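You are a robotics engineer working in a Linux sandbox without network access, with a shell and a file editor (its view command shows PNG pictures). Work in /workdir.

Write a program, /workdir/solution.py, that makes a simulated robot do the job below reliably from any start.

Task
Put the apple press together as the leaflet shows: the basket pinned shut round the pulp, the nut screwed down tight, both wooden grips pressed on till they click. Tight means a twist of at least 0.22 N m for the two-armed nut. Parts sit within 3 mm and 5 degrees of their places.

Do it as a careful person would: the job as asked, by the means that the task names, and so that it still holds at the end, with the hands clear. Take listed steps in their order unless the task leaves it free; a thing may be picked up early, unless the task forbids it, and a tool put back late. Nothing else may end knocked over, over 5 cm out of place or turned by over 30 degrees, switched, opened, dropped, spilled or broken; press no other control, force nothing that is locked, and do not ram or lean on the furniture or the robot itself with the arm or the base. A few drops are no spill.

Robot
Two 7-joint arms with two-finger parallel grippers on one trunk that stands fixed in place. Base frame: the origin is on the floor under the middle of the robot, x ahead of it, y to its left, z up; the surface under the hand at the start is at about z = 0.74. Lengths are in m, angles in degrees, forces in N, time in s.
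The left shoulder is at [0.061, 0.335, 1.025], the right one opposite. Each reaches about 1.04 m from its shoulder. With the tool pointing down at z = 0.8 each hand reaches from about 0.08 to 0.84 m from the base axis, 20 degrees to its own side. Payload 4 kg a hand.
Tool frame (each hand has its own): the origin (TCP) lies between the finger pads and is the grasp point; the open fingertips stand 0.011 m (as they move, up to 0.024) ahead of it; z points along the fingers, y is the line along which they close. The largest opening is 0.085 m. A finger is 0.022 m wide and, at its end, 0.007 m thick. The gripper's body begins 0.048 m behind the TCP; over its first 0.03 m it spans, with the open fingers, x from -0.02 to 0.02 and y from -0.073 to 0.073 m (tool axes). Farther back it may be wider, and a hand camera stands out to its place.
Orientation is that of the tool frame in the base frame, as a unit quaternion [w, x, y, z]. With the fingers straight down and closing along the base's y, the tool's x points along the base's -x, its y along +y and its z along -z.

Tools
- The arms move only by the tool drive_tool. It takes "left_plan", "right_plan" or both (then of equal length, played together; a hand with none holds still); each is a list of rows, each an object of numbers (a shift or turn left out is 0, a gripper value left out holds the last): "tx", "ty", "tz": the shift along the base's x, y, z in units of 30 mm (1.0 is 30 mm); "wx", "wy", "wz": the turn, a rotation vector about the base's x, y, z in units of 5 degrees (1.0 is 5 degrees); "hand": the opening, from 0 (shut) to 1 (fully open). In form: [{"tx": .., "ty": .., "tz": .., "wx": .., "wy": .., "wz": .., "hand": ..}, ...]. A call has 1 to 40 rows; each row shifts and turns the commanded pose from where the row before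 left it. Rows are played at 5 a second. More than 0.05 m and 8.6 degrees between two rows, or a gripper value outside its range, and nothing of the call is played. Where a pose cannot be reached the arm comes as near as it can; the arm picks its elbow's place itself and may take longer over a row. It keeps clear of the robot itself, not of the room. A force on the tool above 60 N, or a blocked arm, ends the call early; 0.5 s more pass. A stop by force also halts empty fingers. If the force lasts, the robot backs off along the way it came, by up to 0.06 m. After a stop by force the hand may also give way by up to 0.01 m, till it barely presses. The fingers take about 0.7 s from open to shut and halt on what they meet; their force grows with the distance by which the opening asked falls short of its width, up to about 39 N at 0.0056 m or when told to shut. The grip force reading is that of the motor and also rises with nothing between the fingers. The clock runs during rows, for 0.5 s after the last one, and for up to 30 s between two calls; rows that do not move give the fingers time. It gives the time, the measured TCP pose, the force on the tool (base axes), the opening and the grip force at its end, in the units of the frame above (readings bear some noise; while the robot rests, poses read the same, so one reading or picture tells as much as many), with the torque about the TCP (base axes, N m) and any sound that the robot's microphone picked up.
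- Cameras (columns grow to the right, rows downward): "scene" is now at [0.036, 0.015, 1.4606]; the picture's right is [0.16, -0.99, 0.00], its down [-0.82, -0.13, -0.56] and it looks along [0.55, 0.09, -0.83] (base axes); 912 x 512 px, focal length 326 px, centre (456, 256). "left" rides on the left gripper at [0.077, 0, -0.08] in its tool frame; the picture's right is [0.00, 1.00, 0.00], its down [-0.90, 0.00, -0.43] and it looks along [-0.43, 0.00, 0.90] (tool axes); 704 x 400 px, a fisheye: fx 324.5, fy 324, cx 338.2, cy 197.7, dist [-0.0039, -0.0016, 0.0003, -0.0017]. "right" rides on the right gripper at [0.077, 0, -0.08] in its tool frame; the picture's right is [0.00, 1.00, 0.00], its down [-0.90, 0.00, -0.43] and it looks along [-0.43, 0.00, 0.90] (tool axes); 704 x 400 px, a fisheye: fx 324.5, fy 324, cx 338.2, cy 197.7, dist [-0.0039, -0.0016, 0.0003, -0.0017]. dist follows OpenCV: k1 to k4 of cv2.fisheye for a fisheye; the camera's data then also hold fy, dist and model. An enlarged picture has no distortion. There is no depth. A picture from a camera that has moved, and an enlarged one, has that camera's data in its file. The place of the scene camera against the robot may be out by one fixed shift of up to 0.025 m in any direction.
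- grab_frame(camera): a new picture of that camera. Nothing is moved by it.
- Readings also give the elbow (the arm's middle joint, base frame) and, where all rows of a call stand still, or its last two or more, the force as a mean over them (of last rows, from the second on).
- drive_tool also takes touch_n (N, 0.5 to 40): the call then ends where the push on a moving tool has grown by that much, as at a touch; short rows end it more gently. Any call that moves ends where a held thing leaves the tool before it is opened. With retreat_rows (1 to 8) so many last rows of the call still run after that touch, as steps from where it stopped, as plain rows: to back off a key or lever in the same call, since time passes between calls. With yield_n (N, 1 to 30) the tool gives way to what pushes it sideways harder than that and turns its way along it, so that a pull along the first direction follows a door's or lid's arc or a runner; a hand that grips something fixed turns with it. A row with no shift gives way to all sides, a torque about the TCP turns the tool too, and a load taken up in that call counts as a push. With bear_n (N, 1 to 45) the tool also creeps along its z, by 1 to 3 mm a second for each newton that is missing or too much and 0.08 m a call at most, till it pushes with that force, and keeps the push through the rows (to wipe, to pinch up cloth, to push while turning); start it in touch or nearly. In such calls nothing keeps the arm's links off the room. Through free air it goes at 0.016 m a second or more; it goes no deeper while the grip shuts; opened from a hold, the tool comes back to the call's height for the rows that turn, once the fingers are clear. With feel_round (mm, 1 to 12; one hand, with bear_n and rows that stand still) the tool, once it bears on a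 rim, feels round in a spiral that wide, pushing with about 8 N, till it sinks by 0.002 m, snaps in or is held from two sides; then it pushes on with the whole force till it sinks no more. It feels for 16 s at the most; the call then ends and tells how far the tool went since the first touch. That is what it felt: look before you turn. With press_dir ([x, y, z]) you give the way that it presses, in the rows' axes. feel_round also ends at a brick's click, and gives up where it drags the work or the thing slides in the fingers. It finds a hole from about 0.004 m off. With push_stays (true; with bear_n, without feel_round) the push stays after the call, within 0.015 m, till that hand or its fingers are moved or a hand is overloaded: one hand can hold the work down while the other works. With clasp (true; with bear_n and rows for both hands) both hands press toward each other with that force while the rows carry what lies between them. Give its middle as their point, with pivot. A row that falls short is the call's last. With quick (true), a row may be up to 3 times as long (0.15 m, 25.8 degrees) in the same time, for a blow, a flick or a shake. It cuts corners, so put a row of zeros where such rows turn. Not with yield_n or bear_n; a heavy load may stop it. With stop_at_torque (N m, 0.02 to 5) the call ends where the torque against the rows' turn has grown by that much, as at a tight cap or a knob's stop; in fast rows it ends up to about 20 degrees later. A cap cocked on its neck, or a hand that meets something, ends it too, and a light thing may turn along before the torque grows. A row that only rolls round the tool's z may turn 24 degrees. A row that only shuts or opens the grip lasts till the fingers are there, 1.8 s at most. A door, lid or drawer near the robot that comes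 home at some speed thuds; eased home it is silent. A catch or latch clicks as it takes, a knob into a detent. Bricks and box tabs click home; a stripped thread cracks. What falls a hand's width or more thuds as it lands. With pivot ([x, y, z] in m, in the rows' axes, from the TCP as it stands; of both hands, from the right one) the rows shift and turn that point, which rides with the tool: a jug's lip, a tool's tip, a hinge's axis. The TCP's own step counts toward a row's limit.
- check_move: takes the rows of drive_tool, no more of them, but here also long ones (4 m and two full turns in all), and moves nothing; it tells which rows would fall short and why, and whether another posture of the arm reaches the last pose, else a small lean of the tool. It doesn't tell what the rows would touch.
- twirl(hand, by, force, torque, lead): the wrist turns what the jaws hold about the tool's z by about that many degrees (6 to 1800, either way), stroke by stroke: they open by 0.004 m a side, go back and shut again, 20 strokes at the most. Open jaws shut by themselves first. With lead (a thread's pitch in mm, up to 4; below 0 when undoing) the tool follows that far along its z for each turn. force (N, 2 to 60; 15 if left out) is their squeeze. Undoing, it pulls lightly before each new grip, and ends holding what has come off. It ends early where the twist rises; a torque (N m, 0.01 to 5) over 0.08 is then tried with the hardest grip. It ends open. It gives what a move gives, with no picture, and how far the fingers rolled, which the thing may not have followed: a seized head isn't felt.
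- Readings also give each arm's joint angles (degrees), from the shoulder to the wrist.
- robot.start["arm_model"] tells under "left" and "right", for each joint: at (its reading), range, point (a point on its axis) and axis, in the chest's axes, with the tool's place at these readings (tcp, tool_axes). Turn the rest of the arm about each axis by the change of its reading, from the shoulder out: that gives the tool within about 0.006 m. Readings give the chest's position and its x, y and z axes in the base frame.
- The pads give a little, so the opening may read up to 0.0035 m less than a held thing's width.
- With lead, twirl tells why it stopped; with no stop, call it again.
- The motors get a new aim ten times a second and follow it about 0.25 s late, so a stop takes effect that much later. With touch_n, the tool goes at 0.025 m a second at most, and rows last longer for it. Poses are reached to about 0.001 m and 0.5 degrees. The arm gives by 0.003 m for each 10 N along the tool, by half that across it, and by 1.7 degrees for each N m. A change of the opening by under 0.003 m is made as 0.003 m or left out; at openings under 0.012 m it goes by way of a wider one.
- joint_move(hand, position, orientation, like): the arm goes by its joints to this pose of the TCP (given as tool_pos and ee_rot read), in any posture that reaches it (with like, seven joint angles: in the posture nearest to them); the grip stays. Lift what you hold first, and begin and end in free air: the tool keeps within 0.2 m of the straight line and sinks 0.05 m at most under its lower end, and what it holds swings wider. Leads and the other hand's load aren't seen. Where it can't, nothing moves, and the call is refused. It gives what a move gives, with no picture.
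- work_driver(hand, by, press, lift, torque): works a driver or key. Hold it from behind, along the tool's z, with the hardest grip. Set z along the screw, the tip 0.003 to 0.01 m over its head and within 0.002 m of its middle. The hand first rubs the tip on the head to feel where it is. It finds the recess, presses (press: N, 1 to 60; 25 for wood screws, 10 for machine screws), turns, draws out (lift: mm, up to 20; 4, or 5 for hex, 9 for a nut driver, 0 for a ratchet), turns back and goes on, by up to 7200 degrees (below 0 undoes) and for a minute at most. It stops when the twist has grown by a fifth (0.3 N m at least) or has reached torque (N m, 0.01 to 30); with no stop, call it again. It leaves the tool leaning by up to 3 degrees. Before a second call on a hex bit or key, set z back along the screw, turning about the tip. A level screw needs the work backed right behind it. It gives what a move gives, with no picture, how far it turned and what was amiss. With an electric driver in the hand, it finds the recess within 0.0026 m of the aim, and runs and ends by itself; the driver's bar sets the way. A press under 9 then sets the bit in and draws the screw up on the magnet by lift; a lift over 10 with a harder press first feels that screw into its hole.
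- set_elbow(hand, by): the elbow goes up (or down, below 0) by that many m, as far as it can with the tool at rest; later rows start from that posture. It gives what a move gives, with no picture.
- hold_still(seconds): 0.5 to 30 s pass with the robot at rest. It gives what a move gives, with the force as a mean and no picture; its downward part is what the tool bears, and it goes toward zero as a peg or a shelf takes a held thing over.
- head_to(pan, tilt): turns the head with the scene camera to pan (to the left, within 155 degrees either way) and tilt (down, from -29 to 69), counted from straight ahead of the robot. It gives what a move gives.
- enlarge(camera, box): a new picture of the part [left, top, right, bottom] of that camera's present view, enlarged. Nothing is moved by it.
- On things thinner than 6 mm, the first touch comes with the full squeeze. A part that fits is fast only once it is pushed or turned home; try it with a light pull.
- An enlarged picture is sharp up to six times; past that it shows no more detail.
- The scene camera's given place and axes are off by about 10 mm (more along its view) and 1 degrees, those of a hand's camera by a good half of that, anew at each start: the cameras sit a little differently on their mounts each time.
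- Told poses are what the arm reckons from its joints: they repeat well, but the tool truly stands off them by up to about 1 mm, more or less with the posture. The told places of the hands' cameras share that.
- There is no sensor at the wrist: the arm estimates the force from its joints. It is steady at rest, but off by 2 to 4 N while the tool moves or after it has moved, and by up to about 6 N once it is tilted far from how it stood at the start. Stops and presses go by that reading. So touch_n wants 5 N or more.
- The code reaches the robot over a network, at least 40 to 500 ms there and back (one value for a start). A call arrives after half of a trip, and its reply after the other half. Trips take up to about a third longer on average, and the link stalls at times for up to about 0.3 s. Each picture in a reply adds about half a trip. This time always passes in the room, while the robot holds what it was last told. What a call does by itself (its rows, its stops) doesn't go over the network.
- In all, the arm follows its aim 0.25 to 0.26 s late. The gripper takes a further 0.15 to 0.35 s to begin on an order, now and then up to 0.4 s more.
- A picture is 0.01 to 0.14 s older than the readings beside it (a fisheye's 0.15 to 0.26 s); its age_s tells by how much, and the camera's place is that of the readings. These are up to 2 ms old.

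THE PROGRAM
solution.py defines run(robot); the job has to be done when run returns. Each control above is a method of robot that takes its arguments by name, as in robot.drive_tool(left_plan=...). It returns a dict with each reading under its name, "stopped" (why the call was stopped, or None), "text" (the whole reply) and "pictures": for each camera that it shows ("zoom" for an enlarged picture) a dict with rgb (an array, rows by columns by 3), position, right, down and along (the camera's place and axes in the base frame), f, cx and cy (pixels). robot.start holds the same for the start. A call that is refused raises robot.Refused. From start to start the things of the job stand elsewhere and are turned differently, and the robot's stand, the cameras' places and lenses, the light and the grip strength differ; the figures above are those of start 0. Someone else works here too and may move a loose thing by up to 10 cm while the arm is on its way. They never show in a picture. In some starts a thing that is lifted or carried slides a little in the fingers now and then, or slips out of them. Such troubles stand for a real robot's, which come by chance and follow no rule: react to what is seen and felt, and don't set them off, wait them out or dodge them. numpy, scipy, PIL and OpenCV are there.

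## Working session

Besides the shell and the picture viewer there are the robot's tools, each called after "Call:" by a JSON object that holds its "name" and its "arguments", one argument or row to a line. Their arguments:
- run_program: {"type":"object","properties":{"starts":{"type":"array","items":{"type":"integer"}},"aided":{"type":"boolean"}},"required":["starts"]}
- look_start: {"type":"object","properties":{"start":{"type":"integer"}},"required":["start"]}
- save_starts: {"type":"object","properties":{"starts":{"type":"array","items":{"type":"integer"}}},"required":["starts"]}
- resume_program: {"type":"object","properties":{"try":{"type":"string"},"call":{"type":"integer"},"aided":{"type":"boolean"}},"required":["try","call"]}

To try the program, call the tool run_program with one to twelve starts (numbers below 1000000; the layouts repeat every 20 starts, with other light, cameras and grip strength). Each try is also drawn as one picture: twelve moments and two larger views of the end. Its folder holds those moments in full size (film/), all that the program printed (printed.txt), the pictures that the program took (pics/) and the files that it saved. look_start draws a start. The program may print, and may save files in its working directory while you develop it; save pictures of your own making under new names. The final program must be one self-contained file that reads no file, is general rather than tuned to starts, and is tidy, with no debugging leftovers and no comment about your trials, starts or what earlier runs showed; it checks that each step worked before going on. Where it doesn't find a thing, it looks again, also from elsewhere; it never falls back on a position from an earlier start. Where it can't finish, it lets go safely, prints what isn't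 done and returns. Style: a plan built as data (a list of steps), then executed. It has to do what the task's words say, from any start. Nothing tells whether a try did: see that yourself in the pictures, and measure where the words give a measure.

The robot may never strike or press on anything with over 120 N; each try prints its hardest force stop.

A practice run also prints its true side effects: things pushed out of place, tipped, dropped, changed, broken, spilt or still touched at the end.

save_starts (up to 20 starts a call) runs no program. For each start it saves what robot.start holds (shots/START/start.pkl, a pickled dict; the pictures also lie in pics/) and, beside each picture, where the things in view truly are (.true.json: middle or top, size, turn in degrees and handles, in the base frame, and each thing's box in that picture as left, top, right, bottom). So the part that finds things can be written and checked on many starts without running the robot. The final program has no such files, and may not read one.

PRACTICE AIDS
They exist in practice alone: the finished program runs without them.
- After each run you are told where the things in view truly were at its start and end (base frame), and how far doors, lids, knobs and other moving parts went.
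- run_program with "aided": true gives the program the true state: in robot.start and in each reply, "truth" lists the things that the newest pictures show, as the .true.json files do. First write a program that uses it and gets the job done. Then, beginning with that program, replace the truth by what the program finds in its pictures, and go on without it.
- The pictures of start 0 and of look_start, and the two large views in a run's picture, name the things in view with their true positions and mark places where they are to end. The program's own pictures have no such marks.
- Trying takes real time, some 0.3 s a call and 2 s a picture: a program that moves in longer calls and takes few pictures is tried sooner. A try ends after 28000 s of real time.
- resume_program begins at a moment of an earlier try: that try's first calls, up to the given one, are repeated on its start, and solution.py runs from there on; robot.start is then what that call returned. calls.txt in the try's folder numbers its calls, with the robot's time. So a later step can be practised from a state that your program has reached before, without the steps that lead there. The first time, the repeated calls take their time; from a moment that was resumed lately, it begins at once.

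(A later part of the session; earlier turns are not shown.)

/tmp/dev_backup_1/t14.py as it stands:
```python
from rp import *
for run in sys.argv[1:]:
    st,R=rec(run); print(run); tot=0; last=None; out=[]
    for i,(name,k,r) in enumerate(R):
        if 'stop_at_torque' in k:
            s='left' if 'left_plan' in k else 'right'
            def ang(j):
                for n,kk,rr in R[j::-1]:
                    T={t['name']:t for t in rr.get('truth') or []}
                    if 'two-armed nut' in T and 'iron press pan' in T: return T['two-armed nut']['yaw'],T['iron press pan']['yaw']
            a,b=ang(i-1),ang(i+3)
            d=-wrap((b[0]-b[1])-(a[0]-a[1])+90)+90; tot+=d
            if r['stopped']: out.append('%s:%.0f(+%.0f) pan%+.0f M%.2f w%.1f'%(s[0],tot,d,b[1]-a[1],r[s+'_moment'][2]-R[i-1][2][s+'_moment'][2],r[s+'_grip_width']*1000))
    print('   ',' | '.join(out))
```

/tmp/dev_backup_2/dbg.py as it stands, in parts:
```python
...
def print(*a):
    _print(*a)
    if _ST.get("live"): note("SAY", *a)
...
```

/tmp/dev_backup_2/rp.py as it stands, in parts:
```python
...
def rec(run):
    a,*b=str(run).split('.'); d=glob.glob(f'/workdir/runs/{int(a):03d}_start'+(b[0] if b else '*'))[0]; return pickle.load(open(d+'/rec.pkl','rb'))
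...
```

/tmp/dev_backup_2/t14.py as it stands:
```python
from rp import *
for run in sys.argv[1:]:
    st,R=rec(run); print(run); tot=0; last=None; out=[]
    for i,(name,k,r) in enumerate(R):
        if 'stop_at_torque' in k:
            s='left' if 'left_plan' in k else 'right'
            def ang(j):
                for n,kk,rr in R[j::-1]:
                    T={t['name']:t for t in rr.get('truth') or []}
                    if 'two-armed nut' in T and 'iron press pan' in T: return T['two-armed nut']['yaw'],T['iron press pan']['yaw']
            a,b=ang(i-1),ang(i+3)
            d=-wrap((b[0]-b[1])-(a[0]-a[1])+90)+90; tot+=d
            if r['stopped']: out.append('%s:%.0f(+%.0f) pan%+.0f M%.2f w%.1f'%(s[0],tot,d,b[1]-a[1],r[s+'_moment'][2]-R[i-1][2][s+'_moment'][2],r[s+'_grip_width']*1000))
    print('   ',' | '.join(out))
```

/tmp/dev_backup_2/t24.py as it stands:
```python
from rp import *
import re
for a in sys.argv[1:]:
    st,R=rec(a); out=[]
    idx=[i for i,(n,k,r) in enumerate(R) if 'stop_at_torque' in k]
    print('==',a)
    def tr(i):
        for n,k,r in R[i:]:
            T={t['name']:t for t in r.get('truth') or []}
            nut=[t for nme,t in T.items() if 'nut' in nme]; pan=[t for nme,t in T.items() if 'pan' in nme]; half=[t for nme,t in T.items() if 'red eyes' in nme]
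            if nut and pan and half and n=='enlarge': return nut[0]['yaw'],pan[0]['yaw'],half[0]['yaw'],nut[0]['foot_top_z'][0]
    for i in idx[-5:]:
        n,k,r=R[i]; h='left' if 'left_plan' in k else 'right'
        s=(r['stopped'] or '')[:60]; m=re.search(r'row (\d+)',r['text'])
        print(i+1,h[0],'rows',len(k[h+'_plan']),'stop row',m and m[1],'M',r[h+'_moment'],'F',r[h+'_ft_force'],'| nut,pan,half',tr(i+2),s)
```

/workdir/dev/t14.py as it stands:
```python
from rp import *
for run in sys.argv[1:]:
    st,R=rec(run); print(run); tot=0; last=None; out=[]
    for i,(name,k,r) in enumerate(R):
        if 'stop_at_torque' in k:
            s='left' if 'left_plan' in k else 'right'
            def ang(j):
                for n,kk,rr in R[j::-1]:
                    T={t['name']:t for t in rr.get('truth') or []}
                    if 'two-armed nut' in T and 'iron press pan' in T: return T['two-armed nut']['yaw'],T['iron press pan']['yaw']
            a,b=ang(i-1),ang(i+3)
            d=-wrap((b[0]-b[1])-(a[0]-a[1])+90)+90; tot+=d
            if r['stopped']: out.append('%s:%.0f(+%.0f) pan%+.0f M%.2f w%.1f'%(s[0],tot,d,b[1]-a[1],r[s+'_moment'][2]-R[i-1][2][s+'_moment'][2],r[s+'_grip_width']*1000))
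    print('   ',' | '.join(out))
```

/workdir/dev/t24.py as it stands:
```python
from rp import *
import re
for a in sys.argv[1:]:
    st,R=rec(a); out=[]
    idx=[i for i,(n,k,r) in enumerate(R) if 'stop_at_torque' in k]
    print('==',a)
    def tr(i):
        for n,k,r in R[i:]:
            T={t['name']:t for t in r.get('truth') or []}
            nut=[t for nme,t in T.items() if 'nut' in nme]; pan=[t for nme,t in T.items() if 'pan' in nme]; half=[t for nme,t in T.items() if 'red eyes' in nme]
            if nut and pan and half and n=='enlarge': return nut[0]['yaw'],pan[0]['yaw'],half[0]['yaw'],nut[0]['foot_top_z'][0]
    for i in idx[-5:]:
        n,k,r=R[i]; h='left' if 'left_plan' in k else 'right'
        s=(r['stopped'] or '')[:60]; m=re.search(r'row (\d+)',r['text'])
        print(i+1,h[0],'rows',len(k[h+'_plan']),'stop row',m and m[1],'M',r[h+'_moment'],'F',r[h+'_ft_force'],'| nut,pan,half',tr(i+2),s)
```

Call:
{"name": "run_program", "arguments": {
  "starts": [40,41,42,43,44,45,46,47,48,49,50,51],
  "aided": true
}}

```text
start 40: the program ran to its end; ended at 981 s after 421 calls; force stops 0; side effects: none; picture: runs/025_start40/film.png
truly, at the start (base frame, m): iron press pan middle [0.515, 0.115, 0.83], turned -103.0 degrees; basket half with black eyes middle [0.586, 0.346, 0.783], turned -56.0 degrees; basket half with red eyes middle [0.391, 0.338, 0.783], turned 71.0 degrees; pressing disc middle [0.608, -0.074, 0.756], turned -81.0 degrees; thick steel washer middle [0.383, -0.198, 0.744], turned -112.0 degrees; brass-headed pin middle [0.452, 0.5, 0.771], turned -84.0 degrees; dark spacer block middle [0.406, -0.069, 0.747], turned -63.0 degrees; brass-headed pin middle [0.598, 0.518, 0.771], turned -84.0 degrees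; dark spacer block middle [0.491, -0.094, 0.747], turned -72.0 degrees; two-armed nut middle [0.326, -0.141, 0.76], turned -93.0 degrees; wooden grip middle [0.477, -0.251, 0.761], turned -78.0 degrees; wooden grip middle [0.674, -0.283, 0.761], turned -125.0 degrees; leaflet middle [0.798, 0.113, 0.873], turned -95.0 degrees; pin holder middle [0.452, 0.5, 0.758], turned -84.0 degrees; pin holder middle [0.598, 0.518, 0.758], turned -84.0 degrees
truly, at the end (base frame, m): iron press pan middle [0.516, 0.115, 0.83], turned -103.0 degrees; basket half with black eyes middle [0.556, 0.106, 0.813], turned -103.0 degrees; basket half with red eyes middle [0.501, 0.118, 0.813], turned 77.0 degrees; pressing disc middle [0.529, 0.113, 0.846], turned -135.0 degrees; thick steel washer middle [0.529, 0.112, 0.896], turned -67.0 degrees; brass-headed pin middle [0.547, 0.19, 0.838], turned -44.0 degrees; dark spacer block middle [0.53, 0.112, 0.884], turned -43.0 degrees; brass-headed pin middle [0.509, 0.034, 0.838], turned 151.0 degrees; dark spacer block middle [0.529, 0.112, 0.869], turned -68.0 degrees; two-armed nut middle [0.529, 0.112, 0.92], turned -57.0 degrees; wooden grip middle [0.5, 0.156, 0.941], turned -107.0 degrees; wooden grip middle [0.557, 0.068, 0.941], turned -130.0 degrees; pin holder middle [0.452, 0.5, 0.758], turned -84.0 degrees; pin holder middle [0.598, 0.518, 0.758], turned -84.0 degrees
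Setback: the fingers missed the first spacer.
The press is put together.

start 41: the program ran to its end; ended at 924 s after 423 calls; force stops 0; side effects: none; picture: runs/025_start41/film.png
truly, at the start (base frame, m): iron press pan middle [0.433, 0.087, 0.83], turned -92.0 degrees; basket half with black eyes middle [0.586, 0.322, 0.783], turned -106.0 degrees; basket half with red eyes middle [0.359, 0.367, 0.783], turned 106.0 degrees; pressing disc middle [0.591, -0.087, 0.756], turned -90.0 degrees; thick steel washer middle [0.411, -0.263, 0.744], turned -121.0 degrees; brass-headed pin middle [0.47, 0.403, 0.771], turned -105.0 degrees; dark spacer block middle [0.454, -0.056, 0.747], turned -81.0 degrees; brass-headed pin middle [0.445, 0.514, 0.771], turned -105.0 degrees; dark spacer block middle [0.396, -0.136, 0.747], turned -78.0 degrees; two-armed nut middle [0.314, -0.128, 0.76], turned -82.0 degrees; wooden grip middle [0.649, -0.19, 0.761], turned -107.0 degrees; wooden grip middle [0.476, -0.255, 0.761], turned -65.0 degrees; pin holder middle [0.47, 0.403, 0.758], turned -105.0 degrees; pin holder middle [0.445, 0.514, 0.758], turned -105.0 degrees; leaflet middle [0.811, 0.093, 0.873], turned -76.0 degrees
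truly, at the end (base frame, m): iron press pan middle [0.434, 0.087, 0.83], turned -97.0 degrees; basket half with black eyes middle [0.475, 0.081, 0.813], turned -97.0 degrees; basket half with red eyes middle [0.42, 0.088, 0.813], turned 83.0 degrees; pressing disc middle [0.447, 0.086, 0.846], turned -81.0 degrees; thick steel washer middle [0.448, 0.085, 0.896], turned -100.0 degrees; brass-headed pin middle [0.438, 0.005, 0.838], turned 137.0 degrees; dark spacer block middle [0.448, 0.085, 0.869], turned 16.0 degrees; brass-headed pin middle [0.457, 0.164, 0.838], turned 136.0 degrees; dark spacer block middle [0.447, 0.085, 0.884], turned -70.0 degrees; two-armed nut middle [0.447, 0.086, 0.92], turned -175.0 degrees; wooden grip middle [0.395, 0.082, 0.941], turned -70.0 degrees; wooden grip middle [0.499, 0.09, 0.941], turned -87.0 degrees; pin holder middle [0.445, 0.514, 0.758], turned -105.0 degrees; pin holder middle [0.47, 0.403, 0.758], turned -105.0 degrees
The press is put together.

start 42: the program ran to its end; ended at 1043 s after 409 calls; force stops 0; side effects: none; picture: runs/025_start42/film.png
truly, at the start (base frame, m): iron press pan middle [0.419, 0.096, 0.83], turned -65.0 degrees; basket half with black eyes middle [0.553, 0.342, 0.783], turned -84.0 degrees; basket half with red eyes middle [0.44, 0.334, 0.783], turned 87.0 degrees; pressing disc middle [0.547, -0.102, 0.756], turned -87.0 degrees; thick steel washer middle [0.396, -0.259, 0.744], turned -102.0 degrees; brass-headed pin middle [0.455, 0.513, 0.771], turned -96.0 degrees; dark spacer block middle [0.45, -0.07, 0.747], turned -90.0 degrees; brass-headed pin middle [0.675, 0.402, 0.771], turned -99.0 degrees; dark spacer block middle [0.449, -0.168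, 0.747], turned -97.0 degrees; two-armed nut middle [0.369, -0.123, 0.76], turned -110.0 degrees; wooden grip middle [0.622, -0.225, 0.761], turned -78.0 degrees; wooden grip middle [0.667, -0.278, 0.761], turned -53.0 degrees; leaflet middle [0.739, 0.125, 0.873], turned -91.0 degrees
truly, at the end (base frame, m): iron press pan middle [0.418, 0.098, 0.83], turned -72.0 degrees; basket half with black eyes middle [0.458, 0.11, 0.813], turned -72.0 degrees; basket half with red eyes middle [0.404, 0.093, 0.813], turned 108.0 degrees; pressing disc middle [0.431, 0.103, 0.846], turned -91.0 degrees; thick steel washer middle [0.432, 0.103, 0.896], turned -83.0 degrees; brass-headed pin middle [0.407, 0.177, 0.838], turned 166.0 degrees; dark spacer block middle [0.431, 0.103, 0.884], turned -70.0 degrees; brass-headed pin middle [0.455, 0.025, 0.838], turned -170.0 degrees; dark spacer block middle [0.431, 0.102, 0.869], turned -78.0 degrees; two-armed nut middle [0.431, 0.102, 0.92], turned -166.0 degrees; wooden grip middle [0.482, 0.115, 0.941], turned 16.0 degrees; wooden grip middle [0.381, 0.089, 0.941], turned -1.0 degrees; pin holder middle [0.455, 0.513, 0.758], turned -96.0 degrees
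Setback: the fingers missed the disc.
The press is put together.

start 43: the program ran to its end; ended at 1192 s after 532 calls; force stops 0; side effects: none; picture: runs/025_start43/film.png
truly, at the start (base frame, m): iron press pan middle [0.537, 0.101, 0.83], turned -106.0 degrees; basket half with black eyes middle [0.517, 0.34, 0.783], turned -91.0 degrees; basket half with red eyes middle [0.352, 0.274, 0.783], turned 87.0 degrees; pressing disc middle [0.62, -0.103, 0.756], turned -109.0 degrees; thick steel washer middle [0.47, -0.239, 0.744], turned -57.0 degrees; brass-headed pin middle [0.412, 0.478, 0.771], turned -53.0 degrees; dark spacer block middle [0.489, -0.062, 0.747], turned -72.0 degrees; brass-headed pin middle [0.627, 0.366, 0.771], turned -85.0 degrees; dark spacer block middle [0.405, -0.107, 0.747], turned -68.0 degrees; two-armed nut middle [0.329, -0.134, 0.76], turned -93.0 degrees; wooden grip middle [0.54, -0.207, 0.761], turned -107.0 degrees; wooden grip middle [0.492, -0.167, 0.761], turned -54.0 degrees; pin holder middle [0.627, 0.366, 0.758], turned -85.0 degrees; pin holder middle [0.412, 0.478, 0.758], turned -53.0 degrees; leaflet middle [0.837, 0.069, 0.873], turned -94.0 degrees
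truly, at the end (base frame, m): iron press pan middle [0.538, 0.102, 0.83], turned -111.0 degrees; basket half with black eyes middle [0.577, 0.088, 0.813], turned -111.0 degrees; basket half with red eyes middle [0.524, 0.108, 0.813], turned 69.0 degrees; pressing disc middle [0.551, 0.098, 0.846], turned -171.0 degrees; thick steel washer middle [0.551, 0.097, 0.896], turned -48.0 degrees; brass-headed pin middle [0.522, 0.022, 0.838], turned 174.0 degrees; dark spacer block middle [0.552, 0.097, 0.869], turned -37.0 degrees; brass-headed pin middle [0.579, 0.172, 0.838], turned -136.0 degrees; dark spacer block middle [0.551, 0.097, 0.884], turned -71.0 degrees; two-armed nut middle [0.551, 0.097, 0.92], turned -68.0 degrees; wooden grip middle [0.531, 0.145, 0.941], turned -139.0 degrees; wooden grip middle [0.57, 0.049, 0.941], turned 26.0 degrees; pin holder middle [0.412, 0.478, 0.758], turned -53.0 degrees
Setback: the black-eyed half has shifted in the fingers.
Setback: the black-eyed half slipped out of the fingers.
Setback: the second pin isn't where it was.
Setback: the fingers missed the second spacer.
The press is put together.

start 44: the program ran to its end; ended at 928 s after 412 calls; force stops 0; side effects: none; picture: runs/025_start44/film.png
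truly, at the start (base frame, m): iron press pan middle [0.517, 0.098, 0.83], turned -109.0 degrees; basket half with black eyes middle [0.656, 0.327, 0.783], turned -76.0 degrees; basket half with red eyes middle [0.475, 0.347, 0.783], turned 98.0 degrees; pressing disc middle [0.599, -0.111, 0.756], turned -85.0 degrees; thick steel washer middle [0.44, -0.236, 0.744], turned -82.0 degrees; brass-headed pin middle [0.351, 0.441, 0.771], turned -117.0 degrees; dark spacer block middle [0.334, -0.027, 0.747], turned -86.0 degrees; brass-headed pin middle [0.502, 0.508, 0.771], turned -120.0 degrees; dark spacer block middle [0.456, -0.163, 0.747], turned -67.0 degrees; two-armed nut middle [0.369, -0.157, 0.76], turned -109.0 degrees; wooden grip middle [0.533, -0.237, 0.761], turned -101.0 degrees; wooden grip middle [0.537, -0.308, 0.761], turned -97.0 degrees
truly, at the end (base frame, m): iron press pan middle [0.521, 0.1, 0.83], turned -124.0 degrees; basket half with black eyes middle [0.556, 0.078, 0.813], turned -123.0 degrees; basket half with red eyes middle [0.509, 0.108, 0.813], turned 57.0 degrees; pressing disc middle [0.533, 0.092, 0.846], turned -161.0 degrees; thick steel washer middle [0.533, 0.092, 0.896], turned -57.0 degrees; brass-headed pin middle [0.489, 0.027, 0.838], turned 113.0 degrees; dark spacer block middle [0.532, 0.092, 0.884], turned -84.0 degrees; brass-headed pin middle [0.576, 0.16, 0.838], turned -109.0 degrees; dark spacer block middle [0.532, 0.092, 0.869], turned -69.0 degrees; two-armed nut middle [0.532, 0.092, 0.92], turned -143.0 degrees; wooden grip middle [0.491, 0.061, 0.941], turned -70.0 degrees; wooden grip middle [0.574, 0.124, 0.941], turned -2.0 degrees; pin holder middle [0.502, 0.508, 0.758], turned -120.0 degrees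; pin holder middle [0.351, 0.44, 0.758], turned -117.0 degrees
The press is put together.

start 45: the program ran to its end; ended at 1156 s after 447 calls; force stops 0; side effects: none; picture: runs/025_start45/film.png
truly, at the start (base frame, m): iron press pan middle [0.508, 0.085, 0.83], turned -86.0 degrees; basket half with black eyes middle [0.58, 0.302, 0.783], turned -101.0 degrees; basket half with red eyes middle [0.381, 0.331, 0.783], turned 61.0 degrees; pressing disc middle [0.543, -0.143, 0.756], turned -90.0 degrees; thick steel washer middle [0.425, -0.266, 0.744], turned -86.0 degrees; brass-headed pin middle [0.369, 0.473, 0.771], turned -78.0 degrees; dark spacer block middle [0.442, -0.062, 0.747], turned -101.0 degrees; brass-headed pin middle [0.553, 0.504, 0.771], turned -109.0 degrees; dark spacer block middle [0.398, -0.149, 0.747], turned -76.0 degrees; two-armed nut middle [0.302, -0.067, 0.76], turned -99.0 degrees; wooden grip middle [0.667, -0.198, 0.761], turned -85.0 degrees; wooden grip middle [0.476, -0.243, 0.761], turned -122.0 degrees
truly, at the end (base frame, m): iron press pan middle [0.508, 0.085, 0.83], turned -86.0 degrees; basket half with black eyes middle [0.549, 0.087, 0.813], turned -86.0 degrees; basket half with red eyes middle [0.493, 0.083, 0.813], turned 94.0 degrees; pressing disc middle [0.522, 0.087, 0.846], turned -150.0 degrees; thick steel washer middle [0.523, 0.086, 0.896], turned -53.0 degrees; brass-headed pin middle [0.516, 0.165, 0.838], turned 178.0 degrees; dark spacer block middle [0.523, 0.086, 0.869], turned -63.0 degrees; brass-headed pin middle [0.527, 0.005, 0.838], turned 145.0 degrees; dark spacer block middle [0.521, 0.087, 0.884], turned -41.0 degrees; two-armed nut middle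 [0.521, 0.086, 0.92], turned -171.0 degrees; wooden grip middle [0.573, 0.094, 0.941], turned 130.0 degrees; wooden grip middle [0.47, 0.078, 0.941], turned -100.0 degrees; pin holder middle [0.369, 0.473, 0.758], turned -78.0 degrees; pin holder middle [0.553, 0.504, 0.758], turned -109.0 degrees
Setback: the disc slipped out of the fingers.
Setback: the second grip slipped out of the fingers.
The press is put together.

start 46: the program ran to its end; ended at 910 s after 396 calls; force stops 0; side effects: none; picture: runs/025_start46/film.png
truly, at the start (base frame, m): iron press pan middle [0.444, 0.064, 0.83], turned -88.0 degrees; basket half with black eyes middle [0.567, 0.305, 0.783], turned -93.0 degrees; basket half with red eyes middle [0.341, 0.278, 0.783], turned 85.0 degrees; pressing disc middle [0.569, -0.128, 0.756], turned -109.0 degrees; thick steel washer middle [0.436, -0.219, 0.744], turned -108.0 degrees; brass-headed pin middle [0.485, 0.428, 0.771], turned -89.0 degrees; dark spacer block middle [0.44, -0.073, 0.747], turned -97.0 degrees; brass-headed pin middle [0.417, 0.5, 0.771], turned -104.0 degrees; dark spacer block middle [0.433, -0.149, 0.747], turned -101.0 degrees; two-armed nut middle [0.359, -0.168, 0.76], turned -85.0 degrees; wooden grip middle [0.589, -0.26, 0.761], turned -118.0 degrees; wooden grip middle [0.497, -0.303, 0.761], turned -111.0 degrees; leaflet middle [0.799, 0.163, 0.873], turned -92.0 degrees
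truly, at the end (base frame, m): iron press pan middle [0.444, 0.064, 0.83], turned -90.0 degrees; basket half with black eyes middle [0.485, 0.063, 0.813], turned -90.0 degrees; basket half with red eyes middle [0.429, 0.064, 0.813], turned 90.0 degrees; pressing disc middle [0.457, 0.065, 0.846], turned -72.0 degrees; thick steel washer middle [0.458, 0.064, 0.896], turned -76.0 degrees; brass-headed pin middle [0.457, -0.016, 0.838], turned 162.0 degrees; dark spacer block middle [0.458, 0.064, 0.884], turned -17.0 degrees; brass-headed pin middle [0.457, 0.143, 0.838], turned 135.0 degrees; dark spacer block middle [0.457, 0.064, 0.869], turned -87.0 degrees; two-armed nut middle [0.457, 0.064, 0.92], turned -165.0 degrees; wooden grip middle [0.508, 0.077, 0.941], turned -88.0 degrees; wooden grip middle [0.407, 0.05, 0.941], turned -75.0 degrees; pin holder middle [0.417, 0.5, 0.758], turned -104.0 degrees; pin holder middle [0.485, 0.428, 0.758], turned -89.0 degrees
The press is put together.

start 47: the program ran to its end; ended at 901 s after 418 calls; force stops 0; side effects: none; picture: runs/025_start47/film.png
truly, at the start (base frame, m): iron press pan middle [0.505, 0.102, 0.83], turned -98.0 degrees; basket half with black eyes middle [0.589, 0.314, 0.783], turned -96.0 degrees; basket half with red eyes middle [0.378, 0.33, 0.783], turned 108.0 degrees; pressing disc middle [0.608, -0.125, 0.756], turned -102.0 degrees; thick steel washer middle [0.408, -0.234, 0.744], turned -82.0 degrees; brass-headed pin middle [0.398, 0.481, 0.771], turned -104.0 degrees; dark spacer block middle [0.474, -0.043, 0.747], turned -91.0 degrees; brass-headed pin middle [0.568, 0.529, 0.771], turned -74.0 degrees; dark spacer block middle [0.459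, -0.152, 0.747], turned -86.0 degrees; two-armed nut middle [0.341, -0.096, 0.76], turned -87.0 degrees; wooden grip middle [0.485, -0.283, 0.761], turned -79.0 degrees; wooden grip middle [0.627, -0.272, 0.761], turned -128.0 degrees; leaflet middle [0.773, 0.172, 0.873], turned -84.0 degrees
truly, at the end (base frame, m): iron press pan middle [0.504, 0.107, 0.83], turned -112.0 degrees; basket half with black eyes middle [0.542, 0.09, 0.813], turned -112.0 degrees; basket half with red eyes middle [0.49, 0.111, 0.813], turned 68.0 degrees; pressing disc middle [0.516, 0.102, 0.846], turned 173.0 degrees; thick steel washer middle [0.517, 0.103, 0.896], turned -57.0 degrees; brass-headed pin middle [0.486, 0.027, 0.838], turned 118.0 degrees; dark spacer block middle [0.516, 0.102, 0.884], turned -32.0 degrees; brass-headed pin middle [0.545, 0.175, 0.838], turned 145.0 degrees; dark spacer block middle [0.516, 0.102, 0.869], turned -91.0 degrees; two-armed nut middle [0.516, 0.102, 0.92], turned -161.0 degrees; wooden grip middle [0.467, 0.085, 0.941], turned -43.0 degrees; wooden grip middle [0.565, 0.119, 0.941], turned -26.0 degrees; pin holder middle [0.398, 0.481, 0.758], turned -104.0 degrees; pin holder middle [0.568, 0.529, 0.758], turned -74.0 degrees
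The press is put together.

start 48: the program ran to its end; ended at 934 s after 418 calls; force stops 0; side effects: none; picture: runs/025_start48/film.png
truly, at the start (base frame, m): iron press pan middle [0.47, 0.122, 0.83], turned -91.0 degrees; basket half with black eyes middle [0.591, 0.351, 0.783], turned -86.0 degrees; basket half with red eyes middle [0.372, 0.319, 0.783], turned 95.0 degrees; pressing disc middle [0.545, -0.09, 0.756], turned -88.0 degrees; thick steel washer middle [0.419, -0.211, 0.744], turned -90.0 degrees; brass-headed pin middle [0.465, 0.526, 0.771], turned -121.0 degrees; dark spacer block middle [0.415, -0.062, 0.747], turned -74.0 degrees; brass-headed pin middle [0.553, 0.511, 0.771], turned -111.0 degrees; dark spacer block middle [0.435, -0.149, 0.747], turned -92.0 degrees; two-armed nut middle [0.293, -0.126, 0.76], turned -88.0 degrees; wooden grip middle [0.485, -0.275, 0.761], turned -105.0 degrees; wooden grip middle [0.548, -0.21, 0.761], turned -72.0 degrees; leaflet middle [0.772, -0.008, 0.873], turned -106.0 degrees
truly, at the end (base frame, m): iron press pan middle [0.471, 0.123, 0.83], turned -95.0 degrees; basket half with black eyes middle [0.513, 0.119, 0.813], turned -96.0 degrees; basket half with red eyes middle [0.456, 0.124, 0.813], turned 85.0 degrees; pressing disc middle [0.485, 0.121, 0.846], turned -164.0 degrees; thick steel washer middle [0.484, 0.123, 0.896], turned -53.0 degrees; brass-headed pin middle [0.492, 0.201, 0.838], turned 119.0 degrees; dark spacer block middle [0.484, 0.122, 0.884], turned -56.0 degrees; brass-headed pin middle [0.476, 0.042, 0.838], turned 136.0 degrees; dark spacer block middle [0.484, 0.122, 0.869], turned -66.0 degrees; two-armed nut middle [0.485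, 0.122, 0.92], turned -128.0 degrees; wooden grip middle [0.516, 0.163, 0.941], turned 7.0 degrees; wooden grip middle [0.453, 0.081, 0.941], turned -34.0 degrees; pin holder middle [0.465, 0.526, 0.758], turned -121.0 degrees; pin holder middle [0.553, 0.511, 0.758], turned -111.0 degrees
The press is put together.

start 49: the program ran to its end; ended at 1155 s after 487 calls; force stops 0; side effects: none; picture: runs/025_start49/film.png
truly, at the start (base frame, m): iron press pan middle [0.479, 0.092, 0.83], turned -83.0 degrees; basket half with black eyes middle [0.601, 0.352, 0.783], turned -79.0 degrees; basket half with red eyes middle [0.4, 0.339, 0.783], turned 51.0 degrees; pressing disc middle [0.582, -0.123, 0.756], turned -91.0 degrees; thick steel washer middle [0.343, -0.214, 0.744], turned -110.0 degrees; brass-headed pin middle [0.372, 0.516, 0.771], turned -103.0 degrees; dark spacer block middle [0.39, -0.068, 0.747], turned -85.0 degrees; brass-headed pin middle [0.645, 0.509, 0.771], turned -74.0 degrees; dark spacer block middle [0.462, -0.159, 0.747], turned -106.0 degrees; two-armed nut middle [0.3, -0.022, 0.76], turned -97.0 degrees; wooden grip middle [0.551, -0.229, 0.761], turned -121.0 degrees; wooden grip middle [0.548, -0.288, 0.761], turned -88.0 degrees
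truly, at the end (base frame, m): iron press pan middle [0.48, 0.097, 0.83], turned -94.0 degrees; basket half with black eyes middle [0.521, 0.094, 0.813], turned -93.0 degrees; basket half with red eyes middle [0.465, 0.098, 0.813], turned 87.0 degrees; pressing disc middle [0.494, 0.096, 0.846], turned -97.0 degrees; thick steel washer middle [0.493, 0.096, 0.896], turned -138.0 degrees; brass-headed pin middle [0.497, 0.176, 0.838], turned 133.0 degrees; dark spacer block middle [0.493, 0.096, 0.884], turned -83.0 degrees; brass-headed pin middle [0.489, 0.016, 0.838], turned -174.0 degrees; dark spacer block middle [0.494, 0.096, 0.869], turned -120.0 degrees; two-armed nut middle [0.493, 0.096, 0.92], turned -67.0 degrees; wooden grip middle [0.473, 0.144, 0.941], turned -23.0 degrees; wooden grip middle [0.513, 0.048, 0.941], turned -144.0 degrees; pin holder middle [0.372, 0.516, 0.758], turned -103.0 degrees; pin holder middle [0.645, 0.509, 0.758], turned -74.0 degrees
Setback: the fingers missed the black-eyed half.
Setback: the first spacer slipped out of the fingers.
Setback: the washer slipped out of the fingers.
Setback: the second grip slipped out of the fingers.
The press is put together.

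start 50: the program ran to its end; ended at 952 s after 424 calls; force stops 0; side effects: none; picture: runs/025_start50/film.png
truly, at the start (base frame, m): iron press pan middle [0.419, 0.083, 0.83], turned -79.0 degrees; basket half with black eyes middle [0.524, 0.339, 0.783], turned -76.0 degrees; basket half with red eyes middle [0.349, 0.343, 0.783], turned 104.0 degrees; pressing disc middle [0.567, -0.133, 0.756], turned -85.0 degrees; thick steel washer middle [0.442, -0.257, 0.744], turned -96.0 degrees; brass-headed pin middle [0.412, 0.515, 0.771], turned -100.0 degrees; dark spacer block middle [0.449, -0.075, 0.747], turned -87.0 degrees; brass-headed pin middle [0.585, 0.509, 0.771], turned -78.0 degrees; dark spacer block middle [0.455, -0.158, 0.747], turned -96.0 degrees; two-armed nut middle [0.357, -0.145, 0.76], turned -127.0 degrees; wooden grip middle [0.588, -0.238, 0.761], turned -65.0 degrees; wooden grip middle [0.555, -0.332, 0.761], turned -118.0 degrees
truly, at the end (base frame, m): iron press pan middle [0.419, 0.084, 0.83], turned -84.0 degrees; basket half with black eyes middle [0.459, 0.087, 0.813], turned -84.0 degrees; basket half with red eyes middle [0.404, 0.081, 0.813], turned 96.0 degrees; pressing disc middle [0.432, 0.085, 0.846], turned 29.0 degrees; thick steel washer middle [0.432, 0.086, 0.896], turned -72.0 degrees; brass-headed pin middle [0.423, 0.164, 0.838], turned 146.0 degrees; dark spacer block middle [0.432, 0.086, 0.884], turned -95.0 degrees; brass-headed pin middle [0.44, 0.005, 0.838], turned 175.0 degrees; dark spacer block middle [0.432, 0.085, 0.869], turned -90.0 degrees; two-armed nut middle [0.432, 0.085, 0.92], turned -162.0 degrees; wooden grip middle [0.383, 0.069, 0.941], turned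 -40.0 degrees; wooden grip middle [0.481, 0.101, 0.941], turned -68.0 degrees; pin holder middle [0.412, 0.515, 0.758], turned -100.0 degrees; pin holder middle [0.585, 0.509, 0.758], turned -78.0 degrees
The press is put together.

start 51: the program ran to its end; ended at 1060 s after 411 calls; force stops 0; side effects: none; picture: runs/025_start51/film.png
truly, at the start (base frame, m): iron press pan middle [0.436, 0.118, 0.83], turned -79.0 degrees; basket half with black eyes middle [0.582, 0.336, 0.783], turned -103.0 degrees; basket half with red eyes middle [0.458, 0.346, 0.783], turned 85.0 degrees; pressing disc middle [0.569, -0.135, 0.756], turned -99.0 degrees; thick steel washer middle [0.445, -0.23, 0.744], turned -90.0 degrees; brass-headed pin middle [0.355, 0.468, 0.771], turned -115.0 degrees; dark spacer block middle [0.459, -0.049, 0.747], turned -88.0 degrees; brass-headed pin middle [0.638, 0.489, 0.771], turned -88.0 degrees; dark spacer block middle [0.459, -0.123, 0.747], turned -84.0 degrees; two-armed nut middle [0.36, -0.114, 0.76], turned -90.0 degrees; wooden grip middle [0.676, -0.177, 0.761], turned -129.0 degrees; wooden grip middle [0.59, -0.247, 0.761], turned -94.0 degrees; leaflet middle [0.785, 0.088, 0.873], turned -100.0 degrees; pin holder middle [0.355, 0.468, 0.758], turned -115.0 degrees; pin holder middle [0.638, 0.489, 0.758], turned -88.0 degrees
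truly, at the end (base frame, m): iron press pan middle [0.436, 0.12, 0.83], turned -88.0 degrees; basket half with black eyes middle [0.477, 0.122, 0.813], turned -87.0 degrees; basket half with red eyes middle [0.421, 0.119, 0.813], turned 93.0 degrees; pressing disc middle [0.45, 0.12, 0.846], turned 14.0 degrees; thick steel washer middle [0.45, 0.122, 0.896], turned -76.0 degrees; brass-headed pin middle [0.454, 0.04, 0.838], turned 128.0 degrees; dark spacer block middle [0.449, 0.121, 0.884], turned -88.0 degrees; brass-headed pin middle [0.444, 0.2, 0.838], turned 172.0 degrees; dark spacer block middle [0.45, 0.121, 0.869], turned -86.0 degrees; two-armed nut middle [0.449, 0.121, 0.92], turned -167.0 degrees; wooden grip middle [0.399, 0.109, 0.941], turned -15.0 degrees; wooden grip middle [0.5, 0.133, 0.941], turned -103.0 degrees; pin holder middle [0.355, 0.468, 0.758], turned -115.0 degrees; pin holder middle [0.638, 0.489, 0.758], turned -88.0 degrees
Setback: the fingers missed the second spacer.
The press is put together.
```

```bash
cd /workdir/dev; python t14.py 25.40 25.41 25.42 25.43 25.44 25.45 25.46 25.47 25.48 25.49 25.50 25.51; python t24.py 25.44 25.47 25.49
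```

```text
25.40
    l:2185(+142) pan+0 M-0.03 w42.5 | l:2187(+2) pan+0 M0.12 w42.5 | l:2189(+2) pan+0 M-0.06 w42.5
25.41
    r:1399(+79) pan+0 M0.19 w42.5 | r:2190(+151) pan-1 M0.00 w42.5 | r:2193(+3) pan-3 M0.67 w39.1 | r:2193(+0) pan-1 M0.21 w41.5
25.42
    r:2189(+141) pan+0 M-0.01 w42.0 | r:2193(+4) pan-2 M0.57 w41.6 | r:2194(+1) pan-5 M0.50 w41.6
25.43
    l:1796(+117) pan+0 M0.28 w42.4 | l:2190(+151) pan-2 M-0.10 w42.4 | l:2191(+1) pan-1 M0.53 w43.2 | l:2192(+1) pan-2 M0.55 w40.8
25.44
    l:2189(+34) pan+0 M0.50 w35.2 | l:2194(+5) pan-2 M0.56 w36.4 | l:2194(+0) pan+0 M0.27 w42.0 | l:2194(+0) pan-6 M-0.12 w40.0 | l:2194(+0) pan-2 M0.50 w42.0 | l:2194(+0) pan-5 M0.19 w40.8
25.45
    l:2180(+75) pan+0 M-0.03 w42.1 | l:2183(+3) pan+0 M0.03 w42.1 | l:2185(+2) pan+0 M0.02 w42.1
25.46
    r:2188(+142) pan-1 M0.48 w37.2 | r:2189(+1) pan+0 M0.12 w42.2 | r:2190(+1) pan-1 M-0.14 w42.2
25.47
    l:2190(+59) pan-1 M0.56 w37.5 | l:2192(+2) pan-8 M0.37 w36.4 | l:2194(+2) pan-5 M0.74 w37.5
25.48
    l:2181(+24) pan+0 M0.33 w38.9 | l:2191(+10) pan-2 M0.00 w38.3 | l:2193(+2) pan-2 M0.69 w41.6
25.49
    l:2191(+141) pan-1 M0.53 w36.4 | l:2194(+3) pan-4 M0.67 w38.4 | l:2193(+-1) pan-6 M0.80 w38.0
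25.50
    r:2191(+142) pan-1 M0.21 w38.2 | r:2191(+0) pan-1 M-0.02 w42.1 | r:2193(+2) pan-3 M0.81 w42.5
25.51
    r:2192(+144) pan-1 M0.49 w37.1 | r:2193(+1) pan-4 M0.69 w37.1 | r:2194(+1) pan-4 M0.09 w42.2
== 25.44
328 l rows 28 stop row 19 M [-0.18, -0.64, 0.4] F [-2.0, -0.1, -0.9] | nut,pan,half (-130.0, -111.0, 70.0, 0.9) stopped in row 19 (left hand): the torque grew by the amount
335 l rows 28 stop row 3 M [-0.02, 0.03, -0.06] F [-0.1, 0.0, -0.1] | nut,pan,half (-130.0, -111.0, 70.0, 0.9) stopped in row 3 (left hand): the torque grew by the amount 
342 l rows 33 stop row 11 M [0.18, -0.24, -0.05] F [-1.8, -1.0, -0.3] | nut,pan,half (-136.0, -117.0, 64.0, 0.9) stopped in row 11 (left hand): the torque grew by the amount
349 l rows 28 stop row 19 M [-0.1, -0.22, 0.27] F [-1.9, -1.0, 0.0] | nut,pan,half (-138.0, -119.0, 62.0, 0.9) stopped in row 19 (left hand): the torque grew by the amount
356 l rows 28 stop row 20 M [-0.24, 0.08, 0.22] F [-2.0, 2.0, 0.0] | nut,pan,half (-143.0, -124.0, 57.0, 0.9) stopped in row 20 (left hand): the torque grew by the amount
== 25.47
334 l rows 40 stop row None M [0.23, 0.33, 0.11] F [0.4, -1.8, -0.6] | nut,pan,half (95.0, -98.0, 82.0, 0.901) 
341 l rows 40 stop row None M [0.39, -0.07, -0.03] F [-0.9, -2.5, -1.4] | nut,pan,half (-84.0, -98.0, 82.0, 0.9) 
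348 l rows 40 stop row 20 M [0.17, -0.15, 0.71] F [-0.9, -3.2, -0.2] | nut,pan,half (-144.0, -99.0, 81.0, 0.9) stopped in row 20 (left hand): the torque grew by the amount
355 l rows 28 stop row 20 M [0.02, 0.12, 0.61] F [-0.7, 0.5, 1.7] | nut,pan,half (-154.0, -107.0, 73.0, 0.9) stopped in row 20 (left hand): the torque grew by the amount
362 l rows 28 stop row 20 M [-0.39, -0.03, 0.97] F [-1.6, -0.9, 2.7] | nut,pan,half (-161.0, -112.0, 68.0, 0.9) stopped in row 20 (left hand): the torque grew by the amount
== 25.49
375 l rows 39 stop row None M [-0.29, -0.28, 0.07] F [-3.1, 2.0, -1.3] | nut,pan,half (-94.0, -83.0, 97.0, 0.902) 
382 l rows 39 stop row None M [-0.09, -0.16, 0.0] F [-2.2, 0.7, -1.0] | nut,pan,half (87.0, -83.0, 97.0, 0.901) 
389 l rows 39 stop row 33 M [-0.28, -0.15, 0.64] F [-2.1, 2.7, 0.7] | nut,pan,half (-55.0, -84.0, 95.0, 0.9) stopped in row 33 (left hand): the torque grew by the amount
396 l rows 28 stop row 19 M [-0.4, -0.03, 0.72] F [-2.8, 1.4, 2.1] | nut,pan,half (-62.0, -88.0, 92.0, 0.9) stopped in row 19 (left hand): the torque grew by the amount
403 l rows 28 stop row 19 M [-0.16, -0.35, 0.86] F [-2.5, 1.3, -1.2] | nut,pan,half (-67.0, -94.0, 87.0, 0.9) stopped in row 19 (left hand): the torque grew by the amount
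```

```bash
cd /workdir/dev; cat > t26.py <<'EOF'
from rp import *
import re
for run in sys.argv[1:]:
    st,R=rec(run); free=[]; 
    for i,(name,k,r) in enumerate(R):
        if 'stop_at_torque' in k:
            s='left' if 'left_plan' in k else 'right'
            if not r['stopped']: free.append((r[s+'_moment'][2]-R[i-1][2][s+'_moment'][2],r[s+'_moment'][2],R[i-1][2][s+'_moment'][2]))
    f=np.array(free); print(run,s,len(f),'growth mean %.2f sd %.2f max %.2f | after mean %.2f sd %.2f max %.2f| before mean %.2f sd %.2f'%(f[:,0].mean(),f[:,0].std(),f[:,0].max(),f[:,1].mean(),f[:,1].std(),f[:,1].max(),f[:,2].mean(),f[:,2].std()))
print([t for t in R[-3][2]['truth'] if 'nut' in t['name']] or [t for n,k,r in R[-30:] for t in r.get('truth') or [] if 'nut' in t['name']][-1])
print([r['text'] for n,k,r in R if 'stop_at_torque' in k][-1])
EOF
python t26.py 25.40 25.41 25.42 25.43 25.44 25.45 25.46 25.47 25.48 25.49 25.50 25.51 17.1 17.19
```

```text
25.40 left 12 growth mean -0.03 sd 0.08 max 0.10 | after mean -0.03 sd 0.06 max 0.09| before mean -0.00 sd 0.07
25.41 right 13 growth mean -0.07 sd 0.17 max 0.20 | after mean -0.12 sd 0.13 max 0.10| before mean -0.05 sd 0.09
25.42 right 12 growth mean -0.06 sd 0.09 max 0.09 | after mean 0.05 sd 0.07 max 0.16| before mean 0.11 sd 0.08
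25.43 left 13 growth mean -0.07 sd 0.13 max 0.20 | after mean -0.03 sd 0.07 max 0.13| before mean 0.04 sd 0.11
25.44 left 12 growth mean -0.04 sd 0.15 max 0.19 | after mean -0.19 sd 0.14 max -0.04| before mean -0.16 sd 0.08
25.45 left 12 growth mean -0.03 sd 0.08 max 0.12 | after mean -0.06 sd 0.06 max 0.06| before mean -0.03 sd 0.06
25.46 right 12 growth mean 0.00 sd 0.07 max 0.10 | after mean -0.09 sd 0.07 max 0.03| before mean -0.09 sd 0.06
25.47 left 12 growth mean -0.15 sd 0.09 max 0.03 | after mean -0.03 sd 0.07 max 0.11| before mean 0.13 sd 0.06
25.48 left 12 growth mean -0.07 sd 0.11 max 0.09 | after mean 0.15 sd 0.09 max 0.28| before mean 0.22 sd 0.05
25.49 left 12 growth mean -0.12 sd 0.04 max -0.05 | after mean -0.03 sd 0.05 max 0.07| before mean 0.09 sd 0.06
25.50 right 12 growth mean 0.02 sd 0.08 max 0.14 | after mean 0.09 sd 0.07 max 0.27| before mean 0.07 sd 0.06
25.51 right 12 growth mean -0.06 sd 0.09 max 0.11 | after mean -0.06 sd 0.06 max 0.03| before mean -0.01 sd 0.06
17.1 right 14 growth mean -0.06 sd 0.10 max 0.15 | after mean -0.03 sd 0.07 max 0.07| before mean 0.03 sd 0.11
17.19 right 13 growth mean -0.04 sd 0.10 max 0.14 | after mean -0.02 sd 0.06 max 0.08| before mean 0.02 sd 0.08
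[{'name': 'two-armed nut', 'centre': [0.488, 0.085, 0.92], 'size': [0.122, 0.03, 0.04], 'yaw': -157.0, 'tilt': 0, 'foot_top_z': [0.9, 0.94]}]
time_s: 800.8
left_tool_pos: [0.329, 0.6, 1.099]
left_ee_rot: [-0.001, 0.966, 0.258, 0.0]
left_ft_force: [-0.5, -1.6, -0.9]
left_moment: [0.3, -0.22, 0.17]
left_grip_width: 0.0852
left_grasp_force: 0.1
left_joint angles: [-20.4, 9.5, 30.3, 87.3, -4.7, 84.4, 20.9]
left_elbow: [0.126, 0.361, 1.439]
right_tool_pos: [0.4882, 0.084, 0.9275]
right_ee_rot: [-0.003, 0.978, -0.21, 0.0]
right_ft_force: [1.6, 0.3, -0.6]
right_moment: [-0.02, 0.42, -0.05]
right_grip_width: 0.042
right_grasp_force: 0.1
right_joint angles: [46.0, 44.1, 4.7, 62.6, -3.7, 73.2, -65.9]
right_elbow: [0.2671, -0.123, 1.3272]
right joints allow a turn about the tool's z of: [130.0, -270.0]
chest position: [0.0001, 0.0002, 1.0249]
chest axes: [[1.0, 0.0, 0.0], [0.0, 1.0, 0.0], [0.0, 0.0, 1.0]]
head pan, tilt: [10.7, 57.7]
stopped in row 19 (right hand): the torque grew by the amount asked; the commanded pose is now the measured one
```

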